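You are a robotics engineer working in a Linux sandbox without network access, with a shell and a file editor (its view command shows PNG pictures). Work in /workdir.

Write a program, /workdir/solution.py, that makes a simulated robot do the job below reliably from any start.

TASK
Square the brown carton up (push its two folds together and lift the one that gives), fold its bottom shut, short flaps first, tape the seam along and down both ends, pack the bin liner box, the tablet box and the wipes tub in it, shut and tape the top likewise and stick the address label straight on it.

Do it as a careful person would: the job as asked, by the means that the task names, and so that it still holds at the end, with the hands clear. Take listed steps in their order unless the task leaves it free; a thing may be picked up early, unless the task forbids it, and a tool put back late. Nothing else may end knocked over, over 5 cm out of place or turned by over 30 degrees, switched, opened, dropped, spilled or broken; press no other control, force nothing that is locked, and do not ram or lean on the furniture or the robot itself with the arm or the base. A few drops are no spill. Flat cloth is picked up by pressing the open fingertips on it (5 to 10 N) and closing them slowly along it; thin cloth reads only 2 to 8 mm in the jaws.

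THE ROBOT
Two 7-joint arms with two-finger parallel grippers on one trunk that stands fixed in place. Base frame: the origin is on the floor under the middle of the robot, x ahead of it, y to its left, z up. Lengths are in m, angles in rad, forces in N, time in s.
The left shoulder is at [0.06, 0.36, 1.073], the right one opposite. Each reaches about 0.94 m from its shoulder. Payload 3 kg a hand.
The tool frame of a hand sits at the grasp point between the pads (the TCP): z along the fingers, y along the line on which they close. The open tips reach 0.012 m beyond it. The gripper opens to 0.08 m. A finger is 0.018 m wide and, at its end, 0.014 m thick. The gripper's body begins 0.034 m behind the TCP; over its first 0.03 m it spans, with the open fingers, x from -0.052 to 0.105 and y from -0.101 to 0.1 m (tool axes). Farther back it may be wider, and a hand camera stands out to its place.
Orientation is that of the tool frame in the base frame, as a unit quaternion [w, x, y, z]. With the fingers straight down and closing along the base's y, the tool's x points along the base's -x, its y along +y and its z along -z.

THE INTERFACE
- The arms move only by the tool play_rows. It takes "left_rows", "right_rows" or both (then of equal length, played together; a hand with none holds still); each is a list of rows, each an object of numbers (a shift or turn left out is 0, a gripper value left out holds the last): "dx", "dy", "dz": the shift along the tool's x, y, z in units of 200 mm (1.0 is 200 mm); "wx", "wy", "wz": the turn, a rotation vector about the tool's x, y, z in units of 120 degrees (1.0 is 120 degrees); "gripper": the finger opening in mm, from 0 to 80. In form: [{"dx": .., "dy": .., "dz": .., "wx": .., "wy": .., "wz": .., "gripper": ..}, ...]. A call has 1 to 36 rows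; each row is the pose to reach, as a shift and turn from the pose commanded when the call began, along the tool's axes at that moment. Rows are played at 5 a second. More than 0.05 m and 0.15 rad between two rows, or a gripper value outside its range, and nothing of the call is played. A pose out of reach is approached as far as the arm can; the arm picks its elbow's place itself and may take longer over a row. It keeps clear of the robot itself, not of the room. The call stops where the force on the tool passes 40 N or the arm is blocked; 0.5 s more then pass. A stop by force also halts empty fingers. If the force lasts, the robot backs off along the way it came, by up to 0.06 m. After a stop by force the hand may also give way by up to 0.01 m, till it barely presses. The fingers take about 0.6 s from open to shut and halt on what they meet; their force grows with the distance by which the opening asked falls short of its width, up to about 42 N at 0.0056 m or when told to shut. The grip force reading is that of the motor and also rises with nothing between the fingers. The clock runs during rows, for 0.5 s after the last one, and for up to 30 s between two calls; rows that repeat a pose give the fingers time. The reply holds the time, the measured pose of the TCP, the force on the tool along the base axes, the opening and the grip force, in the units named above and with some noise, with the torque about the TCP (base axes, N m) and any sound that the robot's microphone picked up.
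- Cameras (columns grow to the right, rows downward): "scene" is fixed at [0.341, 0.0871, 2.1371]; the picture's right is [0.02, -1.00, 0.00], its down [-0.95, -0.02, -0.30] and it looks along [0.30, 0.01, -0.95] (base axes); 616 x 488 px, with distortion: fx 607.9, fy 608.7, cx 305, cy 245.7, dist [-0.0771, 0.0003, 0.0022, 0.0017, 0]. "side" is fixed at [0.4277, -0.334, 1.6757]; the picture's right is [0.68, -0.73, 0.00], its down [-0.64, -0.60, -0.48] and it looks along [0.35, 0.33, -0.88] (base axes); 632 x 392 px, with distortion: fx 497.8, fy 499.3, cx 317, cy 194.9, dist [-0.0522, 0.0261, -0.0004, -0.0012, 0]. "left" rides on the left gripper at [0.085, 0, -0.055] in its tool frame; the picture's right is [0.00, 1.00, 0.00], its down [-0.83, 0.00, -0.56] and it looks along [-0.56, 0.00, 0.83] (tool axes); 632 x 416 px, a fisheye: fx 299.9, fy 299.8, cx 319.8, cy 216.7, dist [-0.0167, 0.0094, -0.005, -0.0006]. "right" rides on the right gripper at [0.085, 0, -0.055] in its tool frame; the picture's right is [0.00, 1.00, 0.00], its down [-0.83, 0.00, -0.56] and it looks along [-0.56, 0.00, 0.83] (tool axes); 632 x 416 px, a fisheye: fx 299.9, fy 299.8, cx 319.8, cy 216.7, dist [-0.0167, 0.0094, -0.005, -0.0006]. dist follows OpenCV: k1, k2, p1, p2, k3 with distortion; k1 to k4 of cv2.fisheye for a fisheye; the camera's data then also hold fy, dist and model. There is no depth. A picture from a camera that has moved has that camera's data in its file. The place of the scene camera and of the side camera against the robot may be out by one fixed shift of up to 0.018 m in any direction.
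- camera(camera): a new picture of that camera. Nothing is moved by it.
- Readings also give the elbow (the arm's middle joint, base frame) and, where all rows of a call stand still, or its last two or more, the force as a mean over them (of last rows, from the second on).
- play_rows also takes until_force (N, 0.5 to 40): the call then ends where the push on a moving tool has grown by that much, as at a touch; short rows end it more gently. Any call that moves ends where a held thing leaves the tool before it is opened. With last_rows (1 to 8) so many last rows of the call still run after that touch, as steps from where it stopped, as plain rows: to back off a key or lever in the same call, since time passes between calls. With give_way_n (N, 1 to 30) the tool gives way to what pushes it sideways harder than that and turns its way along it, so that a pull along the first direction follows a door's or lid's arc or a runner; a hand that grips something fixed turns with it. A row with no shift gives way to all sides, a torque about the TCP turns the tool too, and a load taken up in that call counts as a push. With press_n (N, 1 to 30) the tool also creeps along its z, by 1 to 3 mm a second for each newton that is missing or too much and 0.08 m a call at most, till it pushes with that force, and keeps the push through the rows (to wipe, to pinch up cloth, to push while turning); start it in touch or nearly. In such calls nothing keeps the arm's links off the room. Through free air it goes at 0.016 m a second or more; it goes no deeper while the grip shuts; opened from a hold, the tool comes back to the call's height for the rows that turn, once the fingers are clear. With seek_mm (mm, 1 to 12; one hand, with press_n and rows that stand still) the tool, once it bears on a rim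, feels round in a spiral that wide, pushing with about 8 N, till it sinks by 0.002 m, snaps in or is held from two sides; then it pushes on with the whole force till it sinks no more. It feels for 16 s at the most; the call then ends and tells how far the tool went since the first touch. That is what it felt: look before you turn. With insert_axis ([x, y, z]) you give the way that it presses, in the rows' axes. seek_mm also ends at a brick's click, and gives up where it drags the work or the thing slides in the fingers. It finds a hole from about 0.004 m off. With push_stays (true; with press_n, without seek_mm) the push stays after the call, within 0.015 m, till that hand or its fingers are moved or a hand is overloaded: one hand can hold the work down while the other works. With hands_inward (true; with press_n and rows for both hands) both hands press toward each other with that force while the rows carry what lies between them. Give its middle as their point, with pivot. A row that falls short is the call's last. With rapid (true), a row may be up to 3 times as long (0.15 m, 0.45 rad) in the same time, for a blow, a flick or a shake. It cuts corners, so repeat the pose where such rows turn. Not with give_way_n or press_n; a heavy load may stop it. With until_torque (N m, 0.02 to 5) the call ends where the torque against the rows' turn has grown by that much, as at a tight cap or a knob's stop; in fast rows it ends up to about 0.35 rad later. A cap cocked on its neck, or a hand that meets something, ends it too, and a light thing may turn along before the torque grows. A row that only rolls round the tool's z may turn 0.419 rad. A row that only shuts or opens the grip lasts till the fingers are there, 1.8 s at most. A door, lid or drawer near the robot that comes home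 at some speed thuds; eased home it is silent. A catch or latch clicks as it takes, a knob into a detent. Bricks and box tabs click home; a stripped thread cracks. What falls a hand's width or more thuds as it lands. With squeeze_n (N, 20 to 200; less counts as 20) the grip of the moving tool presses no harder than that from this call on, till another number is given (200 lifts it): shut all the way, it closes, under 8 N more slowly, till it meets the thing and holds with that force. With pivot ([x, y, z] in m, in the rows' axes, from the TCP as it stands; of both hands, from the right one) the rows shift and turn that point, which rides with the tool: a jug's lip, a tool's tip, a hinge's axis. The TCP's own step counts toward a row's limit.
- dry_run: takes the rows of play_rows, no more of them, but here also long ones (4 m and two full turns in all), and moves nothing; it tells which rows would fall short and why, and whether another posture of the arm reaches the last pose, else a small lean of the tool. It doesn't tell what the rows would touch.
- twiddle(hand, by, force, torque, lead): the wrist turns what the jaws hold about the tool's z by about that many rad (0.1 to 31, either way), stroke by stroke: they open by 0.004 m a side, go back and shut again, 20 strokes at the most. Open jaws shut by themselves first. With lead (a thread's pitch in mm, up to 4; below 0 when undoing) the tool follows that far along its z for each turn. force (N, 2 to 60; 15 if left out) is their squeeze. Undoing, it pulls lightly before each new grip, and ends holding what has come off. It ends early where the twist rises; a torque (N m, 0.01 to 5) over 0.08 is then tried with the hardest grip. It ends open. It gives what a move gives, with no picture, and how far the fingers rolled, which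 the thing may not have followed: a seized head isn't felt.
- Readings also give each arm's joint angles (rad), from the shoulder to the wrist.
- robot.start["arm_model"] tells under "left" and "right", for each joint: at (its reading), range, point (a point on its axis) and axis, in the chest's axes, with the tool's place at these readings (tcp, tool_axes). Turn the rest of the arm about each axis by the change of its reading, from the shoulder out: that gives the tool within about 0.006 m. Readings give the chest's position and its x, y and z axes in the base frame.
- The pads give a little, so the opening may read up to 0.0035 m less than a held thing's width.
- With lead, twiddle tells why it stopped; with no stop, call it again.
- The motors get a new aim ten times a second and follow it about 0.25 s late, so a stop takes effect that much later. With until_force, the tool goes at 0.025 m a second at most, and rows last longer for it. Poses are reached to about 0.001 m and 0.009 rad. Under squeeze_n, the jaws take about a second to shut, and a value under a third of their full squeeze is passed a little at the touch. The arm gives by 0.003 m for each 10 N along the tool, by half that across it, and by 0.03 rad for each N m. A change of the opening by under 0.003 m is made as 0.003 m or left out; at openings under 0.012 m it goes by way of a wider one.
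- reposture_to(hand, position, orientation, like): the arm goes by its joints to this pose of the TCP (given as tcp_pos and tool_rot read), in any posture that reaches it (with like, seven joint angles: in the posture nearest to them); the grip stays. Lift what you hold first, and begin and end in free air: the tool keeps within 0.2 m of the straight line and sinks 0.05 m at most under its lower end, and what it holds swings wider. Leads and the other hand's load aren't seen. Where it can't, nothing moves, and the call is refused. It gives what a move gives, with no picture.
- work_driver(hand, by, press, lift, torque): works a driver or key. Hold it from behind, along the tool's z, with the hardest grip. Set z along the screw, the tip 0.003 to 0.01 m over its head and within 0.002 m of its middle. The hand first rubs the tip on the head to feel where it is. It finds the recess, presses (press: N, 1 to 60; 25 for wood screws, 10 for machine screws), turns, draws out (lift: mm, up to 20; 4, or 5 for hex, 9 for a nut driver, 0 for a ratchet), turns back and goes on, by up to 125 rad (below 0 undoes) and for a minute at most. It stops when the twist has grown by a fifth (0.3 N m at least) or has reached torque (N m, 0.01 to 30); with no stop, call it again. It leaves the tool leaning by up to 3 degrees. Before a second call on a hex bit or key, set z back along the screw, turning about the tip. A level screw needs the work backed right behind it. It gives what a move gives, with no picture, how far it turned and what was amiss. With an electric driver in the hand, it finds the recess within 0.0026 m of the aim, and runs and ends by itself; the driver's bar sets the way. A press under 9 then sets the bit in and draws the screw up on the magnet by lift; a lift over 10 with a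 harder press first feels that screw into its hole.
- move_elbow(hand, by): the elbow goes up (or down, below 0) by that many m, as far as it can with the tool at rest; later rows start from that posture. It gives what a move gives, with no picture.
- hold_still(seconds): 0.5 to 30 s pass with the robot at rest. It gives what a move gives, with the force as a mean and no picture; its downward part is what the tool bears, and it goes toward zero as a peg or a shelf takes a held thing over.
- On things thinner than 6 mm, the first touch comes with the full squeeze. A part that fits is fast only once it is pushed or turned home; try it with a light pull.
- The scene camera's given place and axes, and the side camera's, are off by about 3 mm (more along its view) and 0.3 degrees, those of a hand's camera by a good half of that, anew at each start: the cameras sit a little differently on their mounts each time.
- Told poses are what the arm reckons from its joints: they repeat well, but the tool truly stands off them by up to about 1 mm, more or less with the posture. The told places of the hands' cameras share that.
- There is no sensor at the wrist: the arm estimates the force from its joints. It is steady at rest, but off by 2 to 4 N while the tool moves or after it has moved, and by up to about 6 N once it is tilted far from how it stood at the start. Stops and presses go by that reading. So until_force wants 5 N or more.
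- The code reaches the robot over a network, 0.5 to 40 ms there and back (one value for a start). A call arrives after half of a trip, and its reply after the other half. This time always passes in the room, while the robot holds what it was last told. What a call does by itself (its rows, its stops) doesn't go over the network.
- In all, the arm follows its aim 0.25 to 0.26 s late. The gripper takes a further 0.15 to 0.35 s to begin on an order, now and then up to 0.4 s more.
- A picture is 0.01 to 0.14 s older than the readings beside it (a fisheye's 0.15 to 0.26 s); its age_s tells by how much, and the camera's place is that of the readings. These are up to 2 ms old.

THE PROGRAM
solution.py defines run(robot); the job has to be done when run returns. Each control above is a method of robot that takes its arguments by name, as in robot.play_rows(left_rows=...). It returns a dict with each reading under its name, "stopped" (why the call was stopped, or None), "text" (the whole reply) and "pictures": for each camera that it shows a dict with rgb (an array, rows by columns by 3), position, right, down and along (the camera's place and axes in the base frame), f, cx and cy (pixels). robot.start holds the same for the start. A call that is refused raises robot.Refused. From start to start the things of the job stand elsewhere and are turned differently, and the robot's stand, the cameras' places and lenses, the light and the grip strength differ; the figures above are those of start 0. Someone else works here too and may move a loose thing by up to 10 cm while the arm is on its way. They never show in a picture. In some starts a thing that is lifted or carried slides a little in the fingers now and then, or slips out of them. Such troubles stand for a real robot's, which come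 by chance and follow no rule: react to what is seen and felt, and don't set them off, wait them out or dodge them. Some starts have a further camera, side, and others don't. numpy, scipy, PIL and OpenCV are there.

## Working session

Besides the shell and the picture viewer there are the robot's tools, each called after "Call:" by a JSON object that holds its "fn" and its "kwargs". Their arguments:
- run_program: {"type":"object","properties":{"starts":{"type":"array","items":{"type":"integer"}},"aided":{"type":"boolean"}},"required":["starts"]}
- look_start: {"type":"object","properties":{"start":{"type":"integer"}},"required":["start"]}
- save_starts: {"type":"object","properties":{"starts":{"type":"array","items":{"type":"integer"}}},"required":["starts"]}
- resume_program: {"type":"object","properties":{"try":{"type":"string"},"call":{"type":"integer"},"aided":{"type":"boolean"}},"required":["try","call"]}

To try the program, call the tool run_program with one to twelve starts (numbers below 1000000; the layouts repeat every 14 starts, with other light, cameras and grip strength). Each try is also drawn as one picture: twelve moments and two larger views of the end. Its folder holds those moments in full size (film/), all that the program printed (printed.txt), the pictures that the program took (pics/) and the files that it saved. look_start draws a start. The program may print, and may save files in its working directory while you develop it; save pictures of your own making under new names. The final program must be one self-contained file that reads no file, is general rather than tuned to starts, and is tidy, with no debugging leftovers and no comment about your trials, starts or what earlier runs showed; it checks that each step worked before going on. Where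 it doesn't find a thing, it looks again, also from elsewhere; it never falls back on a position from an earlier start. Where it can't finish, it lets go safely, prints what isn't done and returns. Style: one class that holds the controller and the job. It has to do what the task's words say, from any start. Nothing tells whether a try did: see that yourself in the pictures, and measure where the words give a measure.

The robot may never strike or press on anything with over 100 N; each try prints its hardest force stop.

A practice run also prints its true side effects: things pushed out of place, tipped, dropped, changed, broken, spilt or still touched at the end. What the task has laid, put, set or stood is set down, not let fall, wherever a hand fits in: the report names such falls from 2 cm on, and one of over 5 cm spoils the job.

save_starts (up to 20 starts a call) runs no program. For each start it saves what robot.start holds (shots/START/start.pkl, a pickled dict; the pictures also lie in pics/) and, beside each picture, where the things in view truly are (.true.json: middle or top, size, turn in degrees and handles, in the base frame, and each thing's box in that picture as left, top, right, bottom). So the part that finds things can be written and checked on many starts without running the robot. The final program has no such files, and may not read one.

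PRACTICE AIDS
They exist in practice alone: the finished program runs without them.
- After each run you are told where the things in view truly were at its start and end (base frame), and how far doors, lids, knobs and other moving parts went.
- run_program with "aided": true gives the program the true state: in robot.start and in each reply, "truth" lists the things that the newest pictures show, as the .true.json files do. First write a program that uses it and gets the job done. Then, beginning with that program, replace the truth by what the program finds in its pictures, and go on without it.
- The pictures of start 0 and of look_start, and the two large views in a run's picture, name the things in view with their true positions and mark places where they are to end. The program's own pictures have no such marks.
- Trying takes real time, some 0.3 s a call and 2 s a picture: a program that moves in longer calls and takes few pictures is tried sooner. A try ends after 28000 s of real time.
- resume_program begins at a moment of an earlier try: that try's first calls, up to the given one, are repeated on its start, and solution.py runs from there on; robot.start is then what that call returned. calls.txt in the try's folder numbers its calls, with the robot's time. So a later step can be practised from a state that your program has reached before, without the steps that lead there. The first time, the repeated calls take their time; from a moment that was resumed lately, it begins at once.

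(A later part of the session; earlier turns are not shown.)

```bash
cd /workdir/dev; cat lg.sh gl.sh; cat p/f_tape.py
```

```text
#!/bin/bash
# lg.sh run first_stage [last_stage] : compact log
awk -v a="=== stage $2 " -v b="=== stage $((${3:-$2}+1)) " 'index($0,a){p=1} index($0,b){p=0} p' /workdir/runs/$1/log.txt | sed -E 's/ q\[[^]]*\]//g; s/:[0-9]+<[a-z_<>]+:/:/; s/; the commanded pose.*//; s/the force on the tool changed by as much as was asked/touch/' | grep -v "^Trace\|File \"\|try: fn\|~~\|raise \| pic "
#!/bin/bash
# gl.sh run : gun recovery log
grep -E "CASE|RESULT|GUN|recover_gun|drag_gun|TROUBLE|stopped|reach|TAPED" /workdir/runs/$1/log.txt | grep -v " pic \|find_gun\|as much as was asked" | sed -E "s/ T\[[^]]*\]//; s/ q\[[^]]*\]//; s/'name': 'red tape gun', //; s/'size': \[[^]]*\], //; s/; the commanded.*//; s/t[0-9]+ //; s/<[a-z_<>]+:[0-9]+//" | cut -c1-150

    # The tape

    def holding_gun(self, origin, axes):
        """The pose of the right hand that has the gun there."""
        return origin + axes @ (self.hold[0], 0, self.hold[1]), axes @ turn(Y, self.hold[2]) @ DOWN

    def gun_pose(self, rise):
        return self.holding_gun(spot(self.places[GUN], 0.779 + rise), turn(UP, self.places[GUN][2]))

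    def swing_poses(self):
        """From the gun lying flat to the gun hanging head down beside the carton, all close over the table."""
        return [self.gun_pose(0.03)] + [(np.array([0.74, -0.38, 0.78 + 0.189 * sin(dive) + 0.029 * cos(dive)]),
                                         turn(UP, -90) @ turn(Y, dive + self.hold[2]) @ DOWN) for dive in range(0, 91, 15)]

    def roller_pose(self, near, up, lean=0.0):
        """The pose that has the gun's roller there, with the handle leaning towards the robot."""
        axes = turn(self.left, -lean) @ np.column_stack([-UP, -self.near, -self.left])
        return self.holding_gun(self.on(0, near, up) - axes @ ROLLER, axes)

    def check_hold(self):
        """See how the hanging gun has drooped in the jaws. If it seems to have slid too, feel for the table with it."""
        picture = self.picture(RIGHT)
        picture["free"][300:] = False
        picture["free"][350:412, 290:350] = True
        guesses = [np.r_[self.hold + change, 0, 0] for change in ((0, 0, 0), (0, 0, -10), (-0.04, 0, -5))]
        hold, score = match([picture], [filled(paint(picture, "red"), 2000)], lambda hold, _: handle_shape(hold, self.pose(RIGHT)),
                            guesses, np.array([0.01, 0.003, 6, 0.003, 1]))
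        if score < 0.75:
            raise RuntimeError("the tape gun has twisted in the jaws")
        self.hold = np.r_[GUN_HOLD[0], hold[1:3]]
        if abs(hold[0] - GUN_HOLD[0]) > 0.004:
            hanging = self.swing_poses()[-1]
            self.play({RIGHT: [hanging, shifted(hanging, -UP * 0.045)]}, step=0.005, until_force=7)
            self.hold[0] = ROLLER[0] + 0.012 + TABLE - self.aim[RIGHT][0][2]
            self.nudge(RIGHT, UP * 0.03)

    def find_gun(self):
        """The origin and axes of the gun, however it lies."""
        pictures = []
        for x, y, twist in ((0.6, -0.44, 0), (0.72, -0.5, 60), (0.76, -0.27, 90), (0.66, -0.12, 0)):
            pictures += self.pictures_from({RIGHT: (np.array([x, y, 1.1]), turn(UP, twist) @ leaning(-X, 5))})
        place, score = match_gun(pictures)
        if score < 0.3:
            raise RuntimeError("the tape gun isn't found")
        return gun_frame(place)

    def gun_merit(self, gun, pose, opening):
        """How well the right hand can take the fallen gun in this pose; below zero if it can't."""
        reach, lean = stretch(RIGHT, shifted(pose, -pose[1][:, 2] * 0.03)), np.linalg.norm(split(RIGHT, pose[1])[:2])
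        if reach > 0.717 or lean > 70:
            return -1.0
        points = hand_points(pose, opening)
        local = (points[:len(BODY)] - gun[0]) @ gun[1]
        local[:, 2] = np.abs(local[:, 2])
        space = min(room(points, [(spot(self.carton), self.carton[2], HALF_LENGTH, HALF_WIDTH, self.top + 0.05 - TABLE)]),
                    room(local, [(X * 0.005, 0, 0.065, 0.011, 0.013), (ROLL, 0, 0.045, 0.045, 0.027)]), points[:, 2].min() - TABLE, 0.01)
        beyond = np.minimum(points[:, 0] - 0.87 - 0.34 * (points[:, 2] - TABLE), points[:, 1] + 0.27).max()
        return space / (1 + lean / 30 + 60 * max(reach - 0.69, 0) + 100 * max(beyond, 0))

    def drag_gun(self, gun):
        """Draw a gun that can't be gripped into the open, with the fingertips on its roll or its handle."""
        rise = 0.053 * np.hypot(*gun[1][2, :2]) + 0.028 * abs(gun[1][2, 2])
        tops = [(gun[0] + gun[1] @ ROLL + UP * rise, 1), *((gun[0] + gun[1][:, 0] * along + UP * 0.014, 0.2) for along in (-0.05, 0, 0.04))]
        poses = [(touching(top, UP, join(angles)), worth) for top, worth in tops
                 for angles in itertools.product(range(-45, 46, 15), range(-45, 46, 15), range(0, 360, 30))]
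        pose, _ = max(poses, key=lambda choice: self.gun_merit(gun, choice[0], 0) * choice[1])
        if self.gun_merit(gun, pose, 0) < 0:
            raise RuntimeError("the tape gun lies out of reach")
        self.travel({RIGHT: shifted(pose, UP * 0.025)}, {RIGHT: 0})
        self.nudge(RIGHT, -UP * 0.045, step=0.005, until_force=7)
        way = spot((0.74, -0.44), 0) - spot(gun[0] + gun[1] @ ROLL, 0)
        self.play({RIGHT: [shifted(self.aim[RIGHT], by) for by in (way * Y * 0.7, way)]}, step=0.008, press_n=10)
        self.nudge(RIGHT, UP * 0.05)

    def recover_gun(self):
        """Bring a gun that has slipped out of the hand back to lie flat at its place."""
        for _ in tries("the tape gun can't be put back", 8):
            if not self.gun_astray:
                return
            self.attempt(self.find_standing, (52, 90), (90,))
            origin, axes = gun = self.find_gun()
            grips = [((origin + axes @ grip[0], axes @ grip[1]), *rest) for grip, *rest in gun_grips(self.gun_home)]
            pose, opening, _, goal = max(grips, key=lambda grip: self.gun_merit(gun, *grip[:2]) / (1 + grip[2]))
            if self.gun_merit(gun, pose, opening) < 0:
                self.drag_gun(gun)
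                continue
            self.travel({RIGHT: shifted(pose, -pose[1][:, 2] * 0.06)}, {RIGHT: opening})
            if self.play({RIGHT: [pose]}, step=0.01, until_force=9) or self.jaws(RIGHT, 0) < 0.018:
                self.jaws(RIGHT, opening)
                self.nudge(RIGHT, -pose[1][:, 2] * 0.07, step=0.02)
                continue
            self.nudge(RIGHT, UP * 0.03, step=0.006)
            beside = pose[0][1] < self.carton[1] - 0.17
            self.travel({RIGHT: shifted(goal, UP * 0.06)}, over=pose[0][2] + 0.06 if beside else self.top + 0.17)
            self.play({RIGHT: [shifted(goal, -UP * 0.02)]}, step=0.005, until_force=8)
            self.jaws(RIGHT, opening)
            self.nudge(RIGHT, -goal[1][:, 2] * 0.09, step=0.01)
            if axes[:, 2] @ pose[1][:, 2] < -0.5:
                self.places[GUN] = self.gun_home
                self.gun_astray = self.gun_has_moved()

    def gun_has_moved(self):
        """Look where the gun lies, and tell whether that isn't where it was thought to be."""
        place, self.hold = self.places[GUN], GUN_HOLD
        if not self.spot_thing(GUN, *self.pictures_from({RIGHT: self.gun_pose(0.14)})):
            self.survey(RIGHT, [GUN])
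        return np.linalg.norm((self.places[GUN] - place)[:3] * (1, 1, 0.001)) > 0.02

    def take_gun(self):
        self.gun_astray = True
        for _ in tries("the tape gun can't be picked up", 4):
            if self.gun_has_moved():
                self.gun_home = self.places[GUN]
                continue
            self.settle({RIGHT: [self.gun_pose(0.06)]}, {RIGHT: 0.036}, step=0.03)
            blocked = self.play({RIGHT: [self.gun_pose(0)]}, step=0.01, until_force=9)
            if not blocked and abs(self.jaws(RIGHT, 0) - 0.022) < 0.003:
                self.put_down = self.put_gun_back
                self.settle({RIGHT: [self.gun_pose(0.005), self.gun_pose(0.015), *self.swing_poses()]})
                return
            self.jaws(RIGHT, 0.036)

    def put_gun_back(self):
        self.places[GUN] = self.gun_home
        position, axes = self.aim[RIGHT]
        offset = position - self.on(0, 0, 0)
        clear = position + unit(offset) * 0.025
        self.play({RIGHT: [(clear, axes), (clear - self.left * max(offset @ self.left + 0.14, 0), axes), *self.swing_poses()[::-1]]})
        self.play({RIGHT: [self.gun_pose(-0.01)]}, step=0.005, until_force=9)
        self.release(RIGHT, 0.036)
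        self.gun_astray = self.gun_has_moved()

    def run_roller(self, stages):
        self.play({RIGHT: [self.roller_pose(*stage) for stage in stages]})
        return self.heard()

    def heard(self):
        return self.state["text"].partition("heard:")[2].partition("\n")[0]

    def hold_flaps_shut(self):
        """Press both long flaps down at the near end, one finger on each, and see where the carton then stands."""
        def straddle(height):
            return self.on(0, 0.092, height + 0.012), facing(-UP, self.near)

        self.travel({LEFT: straddle(0.065), RIGHT: shifted(self.side_views(self.top + 0.14)[RIGHT], -Y * 0.06)}, {LEFT: 0.076})
        for angle in (45, 53, 62, 74, 94):
            self.play({LEFT: [straddle(0.06 * cos(angle) + 0.001)]}, {LEFT: WIDTH + CARD - 0.12 * sin(angle)}, step=0.01)
        place, score = self.match_carton([self.picture(hand) for hand in SIDE], lambda place, _: carton_shape(place, self.top),
                                         [np.r_[self.carton[:4], [90] * 4]], (0.01, 0.02, 4, 1, 0.1, 0.1, 0.1, 0.1))
        if score < 0.5:
            raise RuntimeError("the flaps aren't held shut")
        self.carton = place

    def lay_strip(self, tail):
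        """Run the gun up the far end, along the seam and down the near end."""
        self.recover_gun()
        self.hold_flaps_shut()
        self.take_gun()
        self.check_hold()
        way = [shifted(self.roller_pose(-0.14, -tail, 8), -self.left * 0.14)]
        wall = [(near, -tail, 8) for near in (-0.136, -0.133, -0.127, -0.121, -0.116)]
        wall += [(-0.113 + 0.013 * t, -tail + (tail - 0.009) * t, 8) for t in np.linspace(0, 1, 9)]
        corner = [(-0.108, -0.008, 8), (-0.116, -0.004, 6), (-0.121, 0.004, 5), (-0.12, 0.016, 3), (-0.11, 0.021, 1),
                  (-0.098, 0.019), (-0.098, 0.011), (-0.098, 0.011)]
        self.play({RIGHT: way + [self.roller_pose(*stage) for stage in wall + corner]})
        stuck, sounds = self.heard().count("rip") > 1, self.heard().partition("rip")[2]
        sounds += self.run_roller([(near, 0.0115) for near in np.linspace(-0.094, -0.065, 7)])
        if self.opening(RIGHT) > 0.0245:
            raise RuntimeError("the tape gun is caught at the far edge")
        anchor = touching(self.on(0.052, 0.02, CARD / 2), UP, leaning(self.left, 45))
        self.nudge(LEFT, UP * 0.03)
        self.settle({LEFT: [shifted(anchor, (self.left + UP) * 0.06), shifted(anchor, UP * 0.01)]}, {LEFT: 0})
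        self.play({LEFT: [shifted(anchor, -UP * 0.006)]}, step=0.005)
        sounds += self.run_roller([(near, 0.012) for near in np.linspace(-0.06, 0.09, 20)])
        sounds += self.run_roller([(0.09 + 0.01 * t, 0.012 - 0.003 * t, 55 * t) for t in np.linspace(0, 1, 14)[1:]])
        corner = [(0.105, 0.01, 55), (0.11, 0.012, 55), (0.117, 0.017, 58), (0.126, 0.015, 64), (0.131, 0.007, 71),
                  (0.132, -0.002, 78), (0.13, -0.007, 84), (0.125, -0.007, 84)]
        sounds += self.run_roller(corner + [(0.12, up, 84) for up in np.linspace(-0.007, -0.025, 5)])
        end = np.clip(10 * (self.opening(RIGHT) - 0.0221), 0, 0.012) - tail
        cut = self.run_roller([(0.12, up, 84) for up in np.linspace(-0.028, end, 5)]
                              + [(0.12, end, lean) for lean in (77, 70, 63, 56, 50, 46, 46, 42, 42, 42)])
        self.strip_whole = stuck and "snap" not in sounds and "snap" in cut
        self.put_gun_back()
        self.nudge(LEFT, self.left * 0.03 + UP * 0.06)

    def taped(self, picture, line):
        """Whether tape lies along these points: there the colour is fuller than on the card beside them."""
        outer, *inner, other = (sample(picture, line + self.left * offset)[1:].prod(0) for offset in (-0.038, -0.011, 0.011, 0.038))
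        return np.mean(np.minimum(*inner) > 1.1 * (outer + other) / 2) > 0.85

    def seam_is_taped(self):
        def wall(end):
            return [self.on(0, end * HALF_LENGTH, up) for up in np.linspace(-0.033, -0.008, 10)]

        self.nudge(LEFT, self.left * 0.15)
        axes = turn(UP, self.carton[2]) @ DOWN
        near, = self.pictures_from({RIGHT: (self.on(-0.03, 0.15, 0.1), axes)})
        far, = self.pictures_from({RIGHT: (self.on(-0.05, -0.125, 0.06), turn(self.left, -20) @ turn(UP, 160) @ axes)})
        self.travel({RIGHT: self.side_views(1.08)[RIGHT]})
        seam = [self.on(0, along, CARD) for along in np.linspace(-0.105, 0.105, 30)]
        return self.taped(near, wall(1)) and self.taped(near, seam) and self.taped(far, wall(-1))

    def tape(self, tail):
        for attempt in tries("the tape doesn't lie along the seam and down both ends", 4):
            if not (self.strip_whole and self.top < TABLE + WIDTH):
                self.recover_gun()
            self.slide_to_bench()
            if (self.strip_whole or attempt > 1) and self.seam_is_taped():
                self.strip_whole = False
                return
            self.lay_strip(tail)
```

```bash
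cd /workdir; grep -n "=== stage" runs/076_start68/log.txt | head -20; dev/lg.sh 076_start68 8 | sed -E "s/ T\[[^]]*\]//" | cut -c1-170 | head -90; ls runs/076_start68 | head -30
```

```text
1:=== stage 0 finding the things after call 0
25:=== stage 1 making room after call 13
38:=== stage 2 squaring the carton after call 23
78:=== stage 3 standing it bottom up after call 53
89:=== stage 4 setting it straight after call 61
106:=== stage 5 opening the long bottom flaps after call 73
127:=== stage 6 folding the short bottom flaps after call 89
151:=== stage 7 folding the long bottom flaps after call 106
173:=== stage 8 taping the bottom after call 123
215:=== stage 8 taping the bottom after call 155
244:=== stage 8 taping the bottom after call 173
273:=== stage 8 taping the bottom after call 191
302:=== stage 8 taping the bottom after call 209
331:=== stage 8 taping the bottom after call 227
357:=== stage 8 taping the bottom after call 245
386:=== stage 8 taping the bottom after call 263
423:=== stage 8 taping the bottom after call 281
482:=== stage 8 taping the bottom after call 309
=== stage 8 taping the bottom after call 123
124 t319 travel:613  |l [661 114 1086] F[-0.4 -0.6 0.4] w80.0 g0 |r [662 -227 1086] F[3.4 -0.9 -1.5] w80.0 g0 T[0.41 0.28 0.24]
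   FIT ('[662.1 -55.2]', '[2.1 -1.6 54.3 52.7 90.0 90.0]') sc 0.80
   TRUE front [0.665, -0.133, 0.876] yaw 2.0 tilt 90 inside [0.663, -0.056, 0.921] bB=52.5 fB=51.7 lB=87.9 rB=87.9 bT=2.1 bW=91.1 lW=88.9 rW=88.9
127 t324 travel:1251  |l [570 -58 1002] F[-0.3 -1.6 1.0] w76.0 g0 |r [663 -285 1067] F[3.0 1.5 -0.8] w80.0 g0 T[0.19 0.42 0.16]
128 t325 hold_flaps_shut:1263  |l [570 -59 982] F[-0.9 -1.5 1.8] w69.1 g0
129 t326 hold_flaps_shut:1263  |l [570 -59 976] F[-1.3 -1.6 0.9] w58.2 g0
130 t327 hold_flaps_shut:1263  |l [570 -59 969] F[-1.1 -1.5 3.6] w47.0 g0
131 t329 hold_flaps_shut:1263  |l [571 -59 960] F[-1.6 -0.3 6.1] w37.8 g0
132 t330 hold_flaps_shut:1263  |l [571 -59 941] F[-1.3 0.6 11.7] w32.8 g0
   FIT ('[666.7 -52.8]', '[1.0 -2.1 90.0 90.0 90.0 90.0]') sc 0.88
   TRUE front [0.665, -0.133, 0.876] yaw 2.0 tilt 90 inside [0.663, -0.056, 0.921] bB=90.0 fB=89.9 lB=89.7 rB=89.7 bT=1.6 bW=91.0 lW=89.0 rW=89.0
135 t335 travel:1211  |r [755 -401 920] F[2.1 0.0 -0.9] w80.0 g0
   SPOT tape gun True [ 0.6968 -0.41    6.7184  0.307   0.125   0.058 ] sc 1.00 err [-1.2 1.0] 0.7 z0.779 tilt 0
137 t337 take_gun:1264  |l [571 -59 941] F[-1.2 0.1 10.6] w32.8 g0 |r [755 -404 840] F[1.9 0.0 -0.1] w36.1 g0 T[0.19 0.19 -0.04]
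138 t340 take_gun:1264  |l [571 -59 941] F[-1.4 0.5 10.9] w33.0 g0 |r [755 -403 780] F[1.5 0.5 -0.4] w36.1 g0 T[0.26 0.25 0.23]
139 t341 jaws:1223  |r [755 -403 780] F[2.0 0.6 -0.1] w22.1 g24
140 t347 take_gun:1264  |l [571 -59 941] F[-1.3 0.4 10.4] w33.0 g0 |r [740 -380 969] F[4.4 -1.8 -4.7] w21.8 g24 T[0.83 0.12 0.27]
142 t350 check_hold:1265  |l [571 -60 944] F[-1.7 0.7 6.3] w33.4 g0 |r [740 -380 940] F[3.8 -2.7 -2.8] w21.8 g24 T[1.06 0.33 0.25]
     >> stopped in row 10 (right hand): touch
143 t350 check_hold:1265  |l [571 -60 944] F[-1.5 0.7 6.3] w33.4 g0 |r [740 -380 970] F[2.7 -2.0 -5.4] w21.8 g24 T[1.11 0.18 0.17]
   HOLD [56.6 0.3 0.5] sc 0.99
144 t357 lay_strip:1317  |l [571 -60 943] F[-2.5 1.2 6.8] w33.6 g0 |r [800 -50 1116] F[5.2 -2.7 -3.8] w22.5 g24 T[0.97 -0.44 0.13]
145 t359 run_roller:1273  |l [571 -60 943] F[-2.6 1.1 6.9] w33.6 g0 |r [767 -51 1117] F[7.4 -2.1 -6.1] w23.3 g24 T[1.18 -0.45 0.30]
146 t360 lay_strip:1317  |l [570 -59 971] F[-1.7 -1.5 1.3] w34.0 g1
147 t364 lay_strip:1317  |l [647 1 959] F[-0.4 1.3 5.7] w0.0 g19
148 t366 lay_strip:1317  |l [646 0 943] F[-0.3 -2.4 17.7] w0.0 g19
149 t369 run_roller:1280  |l [646 0 945] F[-1.0 -0.3 6.9] w0.0 g19 |r [688 -51 1117] F[3.9 -2.8 -0.7] w0.0 g19 T[0.97 0.01 0.19]
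     >> stopped in row 11 (right hand): the held thing left the tool
!!! TROUBLE the arm was stopped: stopped in row 11 (right hand): the held thing left the tool
150 t370 jaws:559  |l [646 -0 947] F[0.4 0.3 6.0] w15.8 g0
151 t372 jaws:559  |r [688 -52 1117] F[4.5 -2.0 -1.0] w16.0 g0
152 t373 attempt:1419  |l [645 36 978] F[-0.1 -1.1 0.8] w16.0 g0 |r [689 -101 1117] F[3.3 -0.1 0.2] w16.0 g0 T[0.88 0.08 0.08]
153 t380 travel:1428  |l [579 330 1104] F[-0.6 -1.7 -0.1] w16.0 g0 |r [580 -331 1100] F[2.8 0.3 -0.2] w16.0 g0 T[0.22 0.17 -0.03]
154 t382 unwind:1428 reposture_to |l [580 330 1100] F[-0.7 -0.2 -0.7] w16.0 g0
155 t383 unwind:1428 reposture_to |r [580 -330 1100] F[3.5 -0.7 -0.7] w16.0 g0
=== stage 8 taping the bottom after call 155
156 t388 travel:613  |l [667 117 1086] F[-1.9 -0.1 -0.7] w80.0 g0 |r [666 -222 1086] F[2.2 0.1 -0.1] w79.8 g0 T[0.29 0.06 -0.03]
   FIT ('[611.9 -27.7]', '[-11.2 -0.8 54.1 54.3 90.0 90.0]') sc 0.79
   TRUE front [0.597, -0.102, 0.876] yaw -11.0 tilt 90 inside [0.612, -0.027, 0.921] bB=52.6 fB=52.4 lB=88.0 rB=88.0 bT=2.0 rT=1.4 bW=91.2 lW=88.8 rW=88.8
159 t394 travel:1147  |r [600 -440 1101] F[2.6 0.0 -1.1] w79.8 g0
161 t397 travel:1147  |r [720 -500 1099] F[2.5 -0.5 0.0] w79.8 g0
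163 t400 travel:1147  |r [760 -269 1099] F[2.1 -0.3 -0.2] w79.8 g0
165 t404 travel:1147  |r [660 -120 1100] F[2.1 -2.1 -0.7] w79.8 g0
   GUN sc 0.85 {'name': 'red tape gun', 'centre': [0.757, -0.378, 0.933], 'size': [0.307, 0.125, 0.058], 'yaw': 67.0, 'tilt': 91, 'foot_top_z': [0.778, 1.087], 'handles':
   GUN at [983 -91 777] u [-0.54 0.84 -0.03] v [-0.83 -0.53 0.14] w [0.10 0.10 0.99]
167 t412 travel:1175  |r [894 6 876] F[3.3 -0.7 -0.2] w0.0 g16
     >> right hand out of reach, approached as far as the arm can: row 12 (row 12: the arm is stretched; short by 0.011 m and 0.0 rad)
     >> the right wrist leant on something, up to 19 N
!!! TROUBLE a pose is out of reach
168 t413 jaws:559  |l [666 117 1087] F[0.5 -0.8 -0.1] w80.0 g0
     >> the right wrist leant on something, up to 20 N
169 t414 jaws:559  |r [894 5 875] F[3.2 0.0 0.2] w16.0 g0
     >> the right wrist leant on something, up to 19 N
170 t416 attempt:1419  |l [667 130 1135] F[-2.1 -0.9 -0.9] w80.0 g0 |r [869 -18 904] F[4.9 -0.5 -1.7] w16.0 g0 T[0.58 0.18 0.22]
     >> the right wrist leant on something, up to 22 N
171 t421 travel:1428  |l [580 330 1101] F[0.1 -1.3 0.0] w80.0 g0 |r [580 -329 1094] F[2.5 0.7 -0.9] w16.0 g0 T[0.20 0.13 0.12]
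172 t421 unwind:1428 reposture_to |l [580 330 1100] F[0.3 -1.0 0.3] w80.0 g0
173 t422 unwind:1428 reposture_to |r [580 -330 1100] F[1.9 0.9 -1.5] w16.0 g0
=== stage 8 taping the bottom after call 173
174 t427 travel:613  |l [612 142 1087] F[-1.0 -0.3 0.3] w80.0 g0 |r [612 -198 1088] F[3.2 0.2 -1.4] w79.8 g0 T[0.40 0.18 0.26]
   FIT ('[604.2 -11.7]', '[-13.5 -1.7 54.3 54.0 90.0 90.0]') sc 0.82
   TRUE front [0.586, -0.086, 0.876] yaw -13.0 tilt 90 inside [0.604, -0.011, 0.921] bB=52.6 fB=52.5 lB=88.0 rB=88.0 bT=1.6 bW=91.2 lW=88.8 rW=88.8
177 t432 travel:1147  |r [600 -440 1100] F[1.6 1.0 -1.6] w79.8 g0
179 t435 travel:1147  |r [720 -500 1101] F[2.5 0.7 -1.8] w79.8 g0
181 t438 travel:1147  |r [760 -270 1099] F[1.1 0.2 -2.6] w79.8 g0
183 t442 travel:1147  |r [660 -120 1100] F[2.5 0.1 -1.4] w79.8 g0
   GUN sc 0.86 {'name': 'red tape gun', 'centre': [0.757, -0.378, 0.933], 'size': [0.307, 0.125, 0.058], 'yaw': 67.0, 'tilt': 91, 'foot_top_z': [0.778, 1.087], 'handles':
   GUN at [983 -90 777] u [-0.55 0.83 -0.03] v [-0.83 -0.54 0.16] w [0.12 0.11 0.99]
185 t450 travel:1175  |r [898 0 926] F[3.0 -1.3 -2.0] w0.0 g19
     >> the right wrist leant on something, up to 38 N
     >> stopped in row 18 (right hand): the arm was blocked (hand on something outside)
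!!! TROUBLE the arm was stopped: stopped in row 18 (right hand): the arm was blocked (hand on something outside)
186 t451 jaws:559  |l [612 142 1088] F[-0.2 -0.6 1.0] w80.0 g0
     >> the right wrist leant on something, up to 9 N
187 t452 jaws:559  |r [898 1 928] F[3.4 -1.8 -2.9] w16.0 g0
     >> the right wrist leant on something, up to 9 N
188 t454 attempt:1419  |l [612 156 1136] F[-1.9 -0.2 0.3] w80.0 g0 |r [864 -21 952] F[4.8 -1.6 -2.0] w16.0 g0 T[0.53 -0.03 0.46]
     >> the right wrist leant on something, up to 10 N
189 t459 travel:1428  |l [580 330 1101] F[-1.6 -1.0 -0.3] w80.0 g0 |r [580 -329 1099] F[3.3 -0.7 -2.2] w16.0 g0 T[0.27 0.35 0.01]
190 t460 unwind:1428 reposture_to |l [580 330 1100] F[-1.7 -0.8 -0.3] w80.0 g0
191 t460 unwind:1428 reposture_to |r [580 -329 1100] F[3.9 -1.0 -2.2] w16.0 g0
=== stage 8 taping the bottom after call 191
192 t465 travel:613  |l [604 158 1087] F[0.0 1.0 0.5] w80.0 g0 |r [604 -182 1086] F[3.1 1.0 0.1] w79.8 g0 T[0.38 0.22 0.26]
   FIT ('[598.8 3.4]', '[-16.9 -1.0 54.1 54.4 90.0 90.0]') sc 0.82
   TRUE front [0.577, -0.07, 0.876] yaw -17.0 tilt 90 inside [0.599, 0.004, 0.921] bB=52.4 fB=52.4 lB=87.6 rB=87.6 bT=1.5 fT=-1.1 bW=90.7 lW=89.3 rW=89.3
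195 t470 travel:1147  |r [601 -440 1100] F[3.5 -0.2 -1.8] w79.8 g0
197 t473 travel:1147  |r [719 -500 1101] F[2.4 -0.4 0.2] w79.8 g0
199 t476 travel:1147  |r [759 -270 1098] F[2.1 0.6 -0.7] w79.8 g0
201 t480 travel:1147  |r [660 -121 1101] F[3.3 0.8 0.1] w79.8 g0
c002_left.pkl
c003_right.pkl
c005_left.pkl
c006_right.pkl
c008_left.pkl
c009_right.pkl
c011_left.pkl
c013_right.pkl
c015_left.pkl
c025_left.pkl
c026_right.pkl
c028_left.pkl
c029_right.pkl
c035_left.pkl
c036_right.pkl
c052_left.pkl
c053_right.pkl
c055_left.pkl
c056_right.pkl
c063_left.pkl
c064_right.pkl
c072_left.pkl
c073_right.pkl
c075_left.pkl
c076_right.pkl
c078_left.pkl
c079_right.pkl
c085_left.pkl
c086_right.pkl
c088_left.pkl
```

```bash
cd /workdir/dev; cat p/b_ctl.py p/z_run.py
```

```text
class CartonPacker:
    """The controller of both arms and the job that they do."""

    def __init__(self, robot):
        self.robot = robot
        self.state = dict(robot.start)
        self.aim = {hand: self.pose(hand) for hand in SIDE}
        self.mounts = {hand: np.zeros(6) for hand in SIDE}
        self.places = {}
        self.carton = np.array([0.68, -0.04, -90, 2])
        self.top = TABLE + 0.01
        self.bench = None
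        self.hold = GUN_HOLD
        self.gun_home = None
        self.gun_astray = False
        self.strip_whole = False
        self.lifted = set()
        self.put_down = None

    # The arms

    def pose(self, hand):
        w, x, y, z = self.state[hand + "_tool_rot"]
        return np.array(self.state[hand + "_tcp_pos"]), Rotation.from_quat([x, y, z, w]).as_matrix()

    def force(self, hand):
        return np.array(self.state[hand + "_force"])

    def opening(self, hand):
        return self.state[hand + "_gripper_width"]

    def in_step(self, paths, step, swing):
        """Cut the hands' paths into rows such that the hands pass their n-th poses together."""
        count = max(map(len, paths.values()))
        ways = {hand: np.array([np.r_[position, split(hand, axes)]
                                for position, axes in [self.aim[hand], *path] + path[-1:] * (count - len(path))])
                for hand, path in paths.items()}
        legs = np.diff(list(ways.values()), axis=1)
        needed = np.maximum(np.linalg.norm(legs[..., :3], axis=2) / step,
                            (np.linalg.norm(legs[..., 3:5], axis=2) + np.abs(legs[..., 5])) / swing)
        stages = np.concatenate([np.linspace(i, i + 1, int(n) + 2)[1:] for i, n in enumerate(needed.max(0))])
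        rows = {hand: np.column_stack([np.interp(stages, range(count + 1), c) for c in way.T]) for hand, way in ways.items()}
        return {hand: [(row[:3], join(row[3:])) for row in rows[hand]] for hand in paths}

    def row(self, hand, pose, grip):
        position, axes = self.aim[hand]
        numbers = np.r_[axes.T @ (pose[0] - position) / 0.2,
                        Rotation.from_matrix(axes.T @ pose[1]).as_rotvec(degrees=True) / 120]
        row = dict(zip(("dx", "dy", "dz", "wx", "wy", "wz"), numbers.tolist()))
        return row if grip is None else {**row, "gripper": float(np.clip(grip * 1000, 0, 80))}

    def play(self, paths, grips=None, step=0.045, swing=8.0, **options):
        """Lead the hands through their lists of poses. Tells whether a touch that was asked for ended it."""
        poses = self.in_step(paths, step, swing)
        for first in range(0, max(map(len, poses.values())), 36):
            part = {hand: poses[hand][first:first + 36] for hand in poses}
            rows = {hand + "_rows": [self.row(hand, pose, (grips or {}).get(hand)) for pose in part[hand]] for hand in part}
            self.state.update(self.robot.play_rows(**rows, **options))
            stopped = self.state["stopped"]
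            strayed = stopped or "press_n" in options or "out of reach" in self.state["text"]
            self.aim.update({hand: self.pose(hand) if strayed else part[hand][-1] for hand in part})
            if stopped and "left the tool" in stopped:
                self.put_down = None
            elif stopped and "until_force" in options:
                return True
            if stopped:
                raise RuntimeError(f"the arm was stopped: {stopped}")
        return False

    def play_both(self, moments, **options):
        return self.play({hand: [moment[hand] for moment in moments] for hand in moments[0]}, **options)

    def nudge(self, hand, by, **options):
        return self.play({hand: [shifted(self.aim[hand], by)]}, **options)

    def jaws(self, hand, opening, **options):
        self.play({hand: [self.aim[hand]]}, {hand: opening}, **options)
        return self.opening(hand)

    def release(self, hand, opening):
        self.put_down = None
        self.jaws(hand, opening, squeeze_n=200)

    def wait(self, seconds):
        self.state.update(self.robot.hold_still(seconds=seconds))

    def settle(self, paths, grips=None, **options):
        """Go through poses in free air, come to rest, and reckon further moves from where the hands then are."""
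        count = max(map(len, paths.values())) + 2
        self.play({hand: path + path[-1:] * (count - len(path)) for hand, path in paths.items()}, grips, **options)
        self.aim.update({hand: self.pose(hand) for hand in paths})
        if any(np.linalg.norm(self.aim[hand][0] - path[-1][0]) > 0.015 for hand, path in paths.items()):
            raise RuntimeError("a pose is out of reach")

    def travel(self, goals, grips=None, over=None):
        """Go up, across and down; by default high enough to pass the carton."""
        over = over or max(self.top + FLAP + 0.06, 0.93)
        self.settle({hand: [lifted(hand, self.aim[hand], over), lifted(hand, goal, over), goal] for hand, goal in goals.items()}, grips)

    def unwind(self, hand, position):
        """Bring an arm back to its plain posture, with the elbow up and the fingers down."""
        self.state.update(self.robot.reposture_to(hand=hand, position=position.tolist(), orientation=[0, 0, 1, 0],
                                                  like=[0, -0.1, 0, 2.1, 0, 1.1, 0]))
        self.aim[hand] = self.pose(hand)

    # Looking

    def picture(self, hand):
        picture = develop(self.robot.camera(camera=hand)["pictures"][hand])
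        return {**remounted(picture, self.mounts[hand]), "hand": hand}

    def pictures_from(self, goals):
        self.travel(goals, {hand: 0.08 for hand in goals})
        return [self.picture(hand) for hand in goals]

    def front_views(self, z):
        return {hand: (spot(self.carton, z) + Y * side * 0.14 - X * 0.12, DOWN) for hand, side in SIDE.items()}

    def side_views(self, z, ahead=0.0):
        return {hand: (spot(self.carton, z) + Y * side * 0.17 + X * ahead, leaning(Y * side, 15)) for hand, side in SIDE.items()}

    def match_carton(self, pictures, shape, guesses, spread):
        """Fit the carton where it is thought to be, else wherever its colour shows."""
        masks = [paint(picture, "brown") for picture in pictures]
        best = match(pictures, masks, shape, guesses, np.array(spread, float))
        middles = [point for p, m in zip(pictures, masks) for point in patches(p, m, (TABLE + self.top) / 2)[:1]]
        if best[1] > 0.8 or not middles:
            return best
        others = [np.r_[np.mean(middles, 0)[:2], guesses[0][2] + yaw, guesses[0][3:]] for yaw in (0, 25, -25, 55, -55, 90)]
        return max(best, match(pictures, masks, shape, others, np.array(spread, float)), key=lambda result: result[1])

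    def find_carton(self, shape, guesses, spread, front=False):
        for rise, ahead in ((0.16, 0), (0.18, 0.04), (0.23, -0.05)):
            z = max(self.top, 0.84) + rise
            pictures = self.pictures_from(self.front_views(z)) if front else []
            pictures += self.pictures_from(self.side_views(z, ahead))
            place, score = self.match_carton(pictures, shape, guesses, spread)
            if score > 0.72:
                self.carton = place
                return pictures
        raise RuntimeError("the carton isn't found as it should be")

    def find_tube(self, *angles):
        """Find the lying carton, opened by about one of these angles."""
        guesses = [np.r_[self.carton[:3], angle] for angle in angles]
        pictures = self.find_carton(lambda place, _: tube_shape(place), guesses, (0.05, 0.05, 20, 0.3 if angles == (2,) else 15))
        self.top = TABLE + 2 * CARD + WIDTH * sin(self.carton[3])
        return pictures

    def find_standing(self, long_flaps, short_flaps, front=False):
        """Find the standing carton, with each flap folded in by about one of these angles."""
        guesses = [np.r_[self.carton[:4], angles] for angles in itertools.product(long_flaps, long_flaps, short_flaps, short_flaps)]
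        doubts = [0.1 if flaps == (90,) else 8 for flaps in (long_flaps, long_flaps, short_flaps, short_flaps)]
        return self.find_carton(lambda place, _: carton_shape(place, self.top), guesses, (0.05, 0.05, 20, 3, *doubts), front)

    def spot_thing(self, name, picture):
        """Look for a loose thing in one picture and note its place. Tells whether it is there."""
        def fit(size):
            mask = paint(picture, "yellow" if size in SIZES[TUB][1:] else TONES[name])
            if name == GUN:
                guesses = [np.r_[(point - heading(yaw) * ahead)[:2], yaw] for point in patches(picture, mask, 0.8)
                           for yaw in (0, 45, -45) for ahead in (0, 0.126)]
            else:
                middles = patches(picture, mask, TABLE + size[2] * (1 if name == LABEL else 0.6))
                guesses = [np.r_[point[:2], yaw] for point in middles for yaw in (0, 45, -45, 90)]
            place, score = match([picture], [mask], lambda place, _: thing_shape(name, np.r_[place, size]),
                                 [known[:3]] + guesses, np.array([0.03, 0.03, 30]))
            return score - 0.05 * (size != tuple(known[3:])), place, size

        known = self.places.get(name, np.r_[0.7, 0, 0, SIZES[name][0]])
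        score, place, size = max(map(fit, SIZES[name] if name in self.lifted else SIZES[name][:1]), key=lambda result: result[0])
        if score > 0.65:
            self.places[name] = np.r_[place[:2], wrap(place[2], 360 if name == GUN else 180), size]
        return score > 0.65

    def survey(self, hand, names):
        """Find loose things on that hand's side of the table, from one place after another."""
        for x, y, z in ((0.6, 0.32, 1.1), (0.78, 0.3, 1.03), (0.7, 0.42, 1.05), (0.66, 0.18, 1.07), (0.54, 0.3, 1.0)):
            if names:
                picture, = self.pictures_from({hand: (np.array([x, y * SIDE[hand], z]), leaning(-X, 8))})
                names = [name for name in names if not self.spot_thing(name, picture)]
        if names:
            raise RuntimeError("not found: " + ", ".join(names))

    def calibrate(self, pictures):
        """Learn how the cameras sit on their mounts from several views of the flat carton."""
        def shape(numbers, picture):
            true = remounted(picture, numbers[4:10] if picture["hand"] == LEFT else numbers[10:])
            return [picture["position"] + (corners - true["position"]) @ true["axes"].T @ picture["axes"]
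                    for corners in tube_shape(numbers)]

        numbers, score = match(pictures, [paint(picture, "brown") for picture in pictures], shape,
                               [np.r_[self.carton, np.zeros(12)]],
                               np.array([0.01, 0.01, 3, 0.3] + ([0.2] * 3 + [0.002] * 3) * 2), reach=6)
        if score > 0.85:
            self.carton = numbers[:4]
            self.mounts[LEFT] += numbers[4:10]
            self.mounts[RIGHT] += numbers[10:]
        return score > 0.85

    def slot_shade(self, pictures, yaw):
        """How bright the carton is where the slots between its flaps are if the fold towards yaw gives."""
        line = spot(self.carton, TABLE + 0.01) + np.outer(np.r_[-0.115:-0.06:8j, 0.06:0.115:8j], heading(yaw + 90))
        shades = []
        for picture in pictures:
            values = [sample(picture, line - heading(yaw) * offset)[2].mean() for offset in np.arange(0.028, 0.043, 0.001)]
            shades.append(min(values) / max(*values, 1e-3))
        return np.mean(shades)

    def find_everything(self):
        for _ in range(3):
            pictures = self.find_tube(2) + self.pictures_from(self.front_views(1.09))
            self.carton[2] = wrap(min(self.carton[2], self.carton[2] + 180, key=lambda yaw: self.slot_shade(pictures, yaw)))
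            if self.calibrate(pictures + self.pictures_from(self.side_views(0.9))):
                break
        self.survey(LEFT, [LINER, TABLET, TUB, LABEL])
        self.survey(RIGHT, [GUN])
        self.gun_home = self.places[GUN]

    # The job

    def steps(self):
        return [("finding the things", self.find_everything),
                ("making room", self.clear_bench),
                ("squaring the carton", self.square),
                ("standing it bottom up", self.stand_bottom_up),
                ("setting it straight", self.swing_to_bench),
                ("opening the long bottom flaps", self.spread_long_flaps),
                ("folding the short bottom flaps", self.fold_short_flaps),
                ("folding the long bottom flaps", self.fold_long_flaps),
                ("taping the bottom", lambda: self.tape(0.055)),
                ("turning the carton upright", self.stand_upright),
                ("setting it straight again", self.swing_to_bench),
                ("opening the long top flaps", self.spread_long_flaps),
                ("packing the goods", self.pack_goods),
                ("folding the short top flaps", self.fold_short_flaps),
                ("folding the long top flaps", self.fold_long_flaps),
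                ("taping the top", lambda: self.tape(0.043)),
                ("sticking the label on", self.stick_label),
                ("pressing the label down straight", self.press_label),
                ("putting the tape gun back", self.recover_gun)]

    def let_go(self):
        """Put down what is still held, open the hands and draw them back."""
        if self.put_down and self.opening(RIGHT if self.put_down == self.put_gun_back else LEFT) > 0.01:
            self.attempt(self.put_down)
        for hand in SIDE:
            self.attempt(self.release, hand, self.opening(hand) + 0.016)
        self.attempt(self.play, {hand: [shifted(pose, -pose[1][:, 2] * 0.05)] for hand, pose in self.aim.items()}, step=0.01)
        rest = {hand: (np.array([0.58, 0.33 * side, 1.1]), DOWN) for hand, side in SIDE.items()}
        self.attempt(self.travel, rest, over=1.1)
        for hand in SIDE:
            self.attempt(self.unwind, hand, rest[hand][0])

    def attempt(self, action, *arguments, **options):
        """Gives what went wrong, or None."""
        try:
            action(*arguments, **options)
        except (RuntimeError, self.robot.Refused) as trouble:
            return trouble
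        return None

    def work(self):
        steps = self.steps()
        for index, (_, step) in enumerate(steps):
            for _ in range(10):
                trouble = self.attempt(step)
                if trouble is None:
                    break
                self.let_go()
            else:
                print(f"Given up because {trouble}. Not done: " + "; ".join(name for name, _ in steps[index:]))
                return
        print("The carton is packed, taped and labelled.")


def run(robot):
    CartonPacker(robot).work()
```

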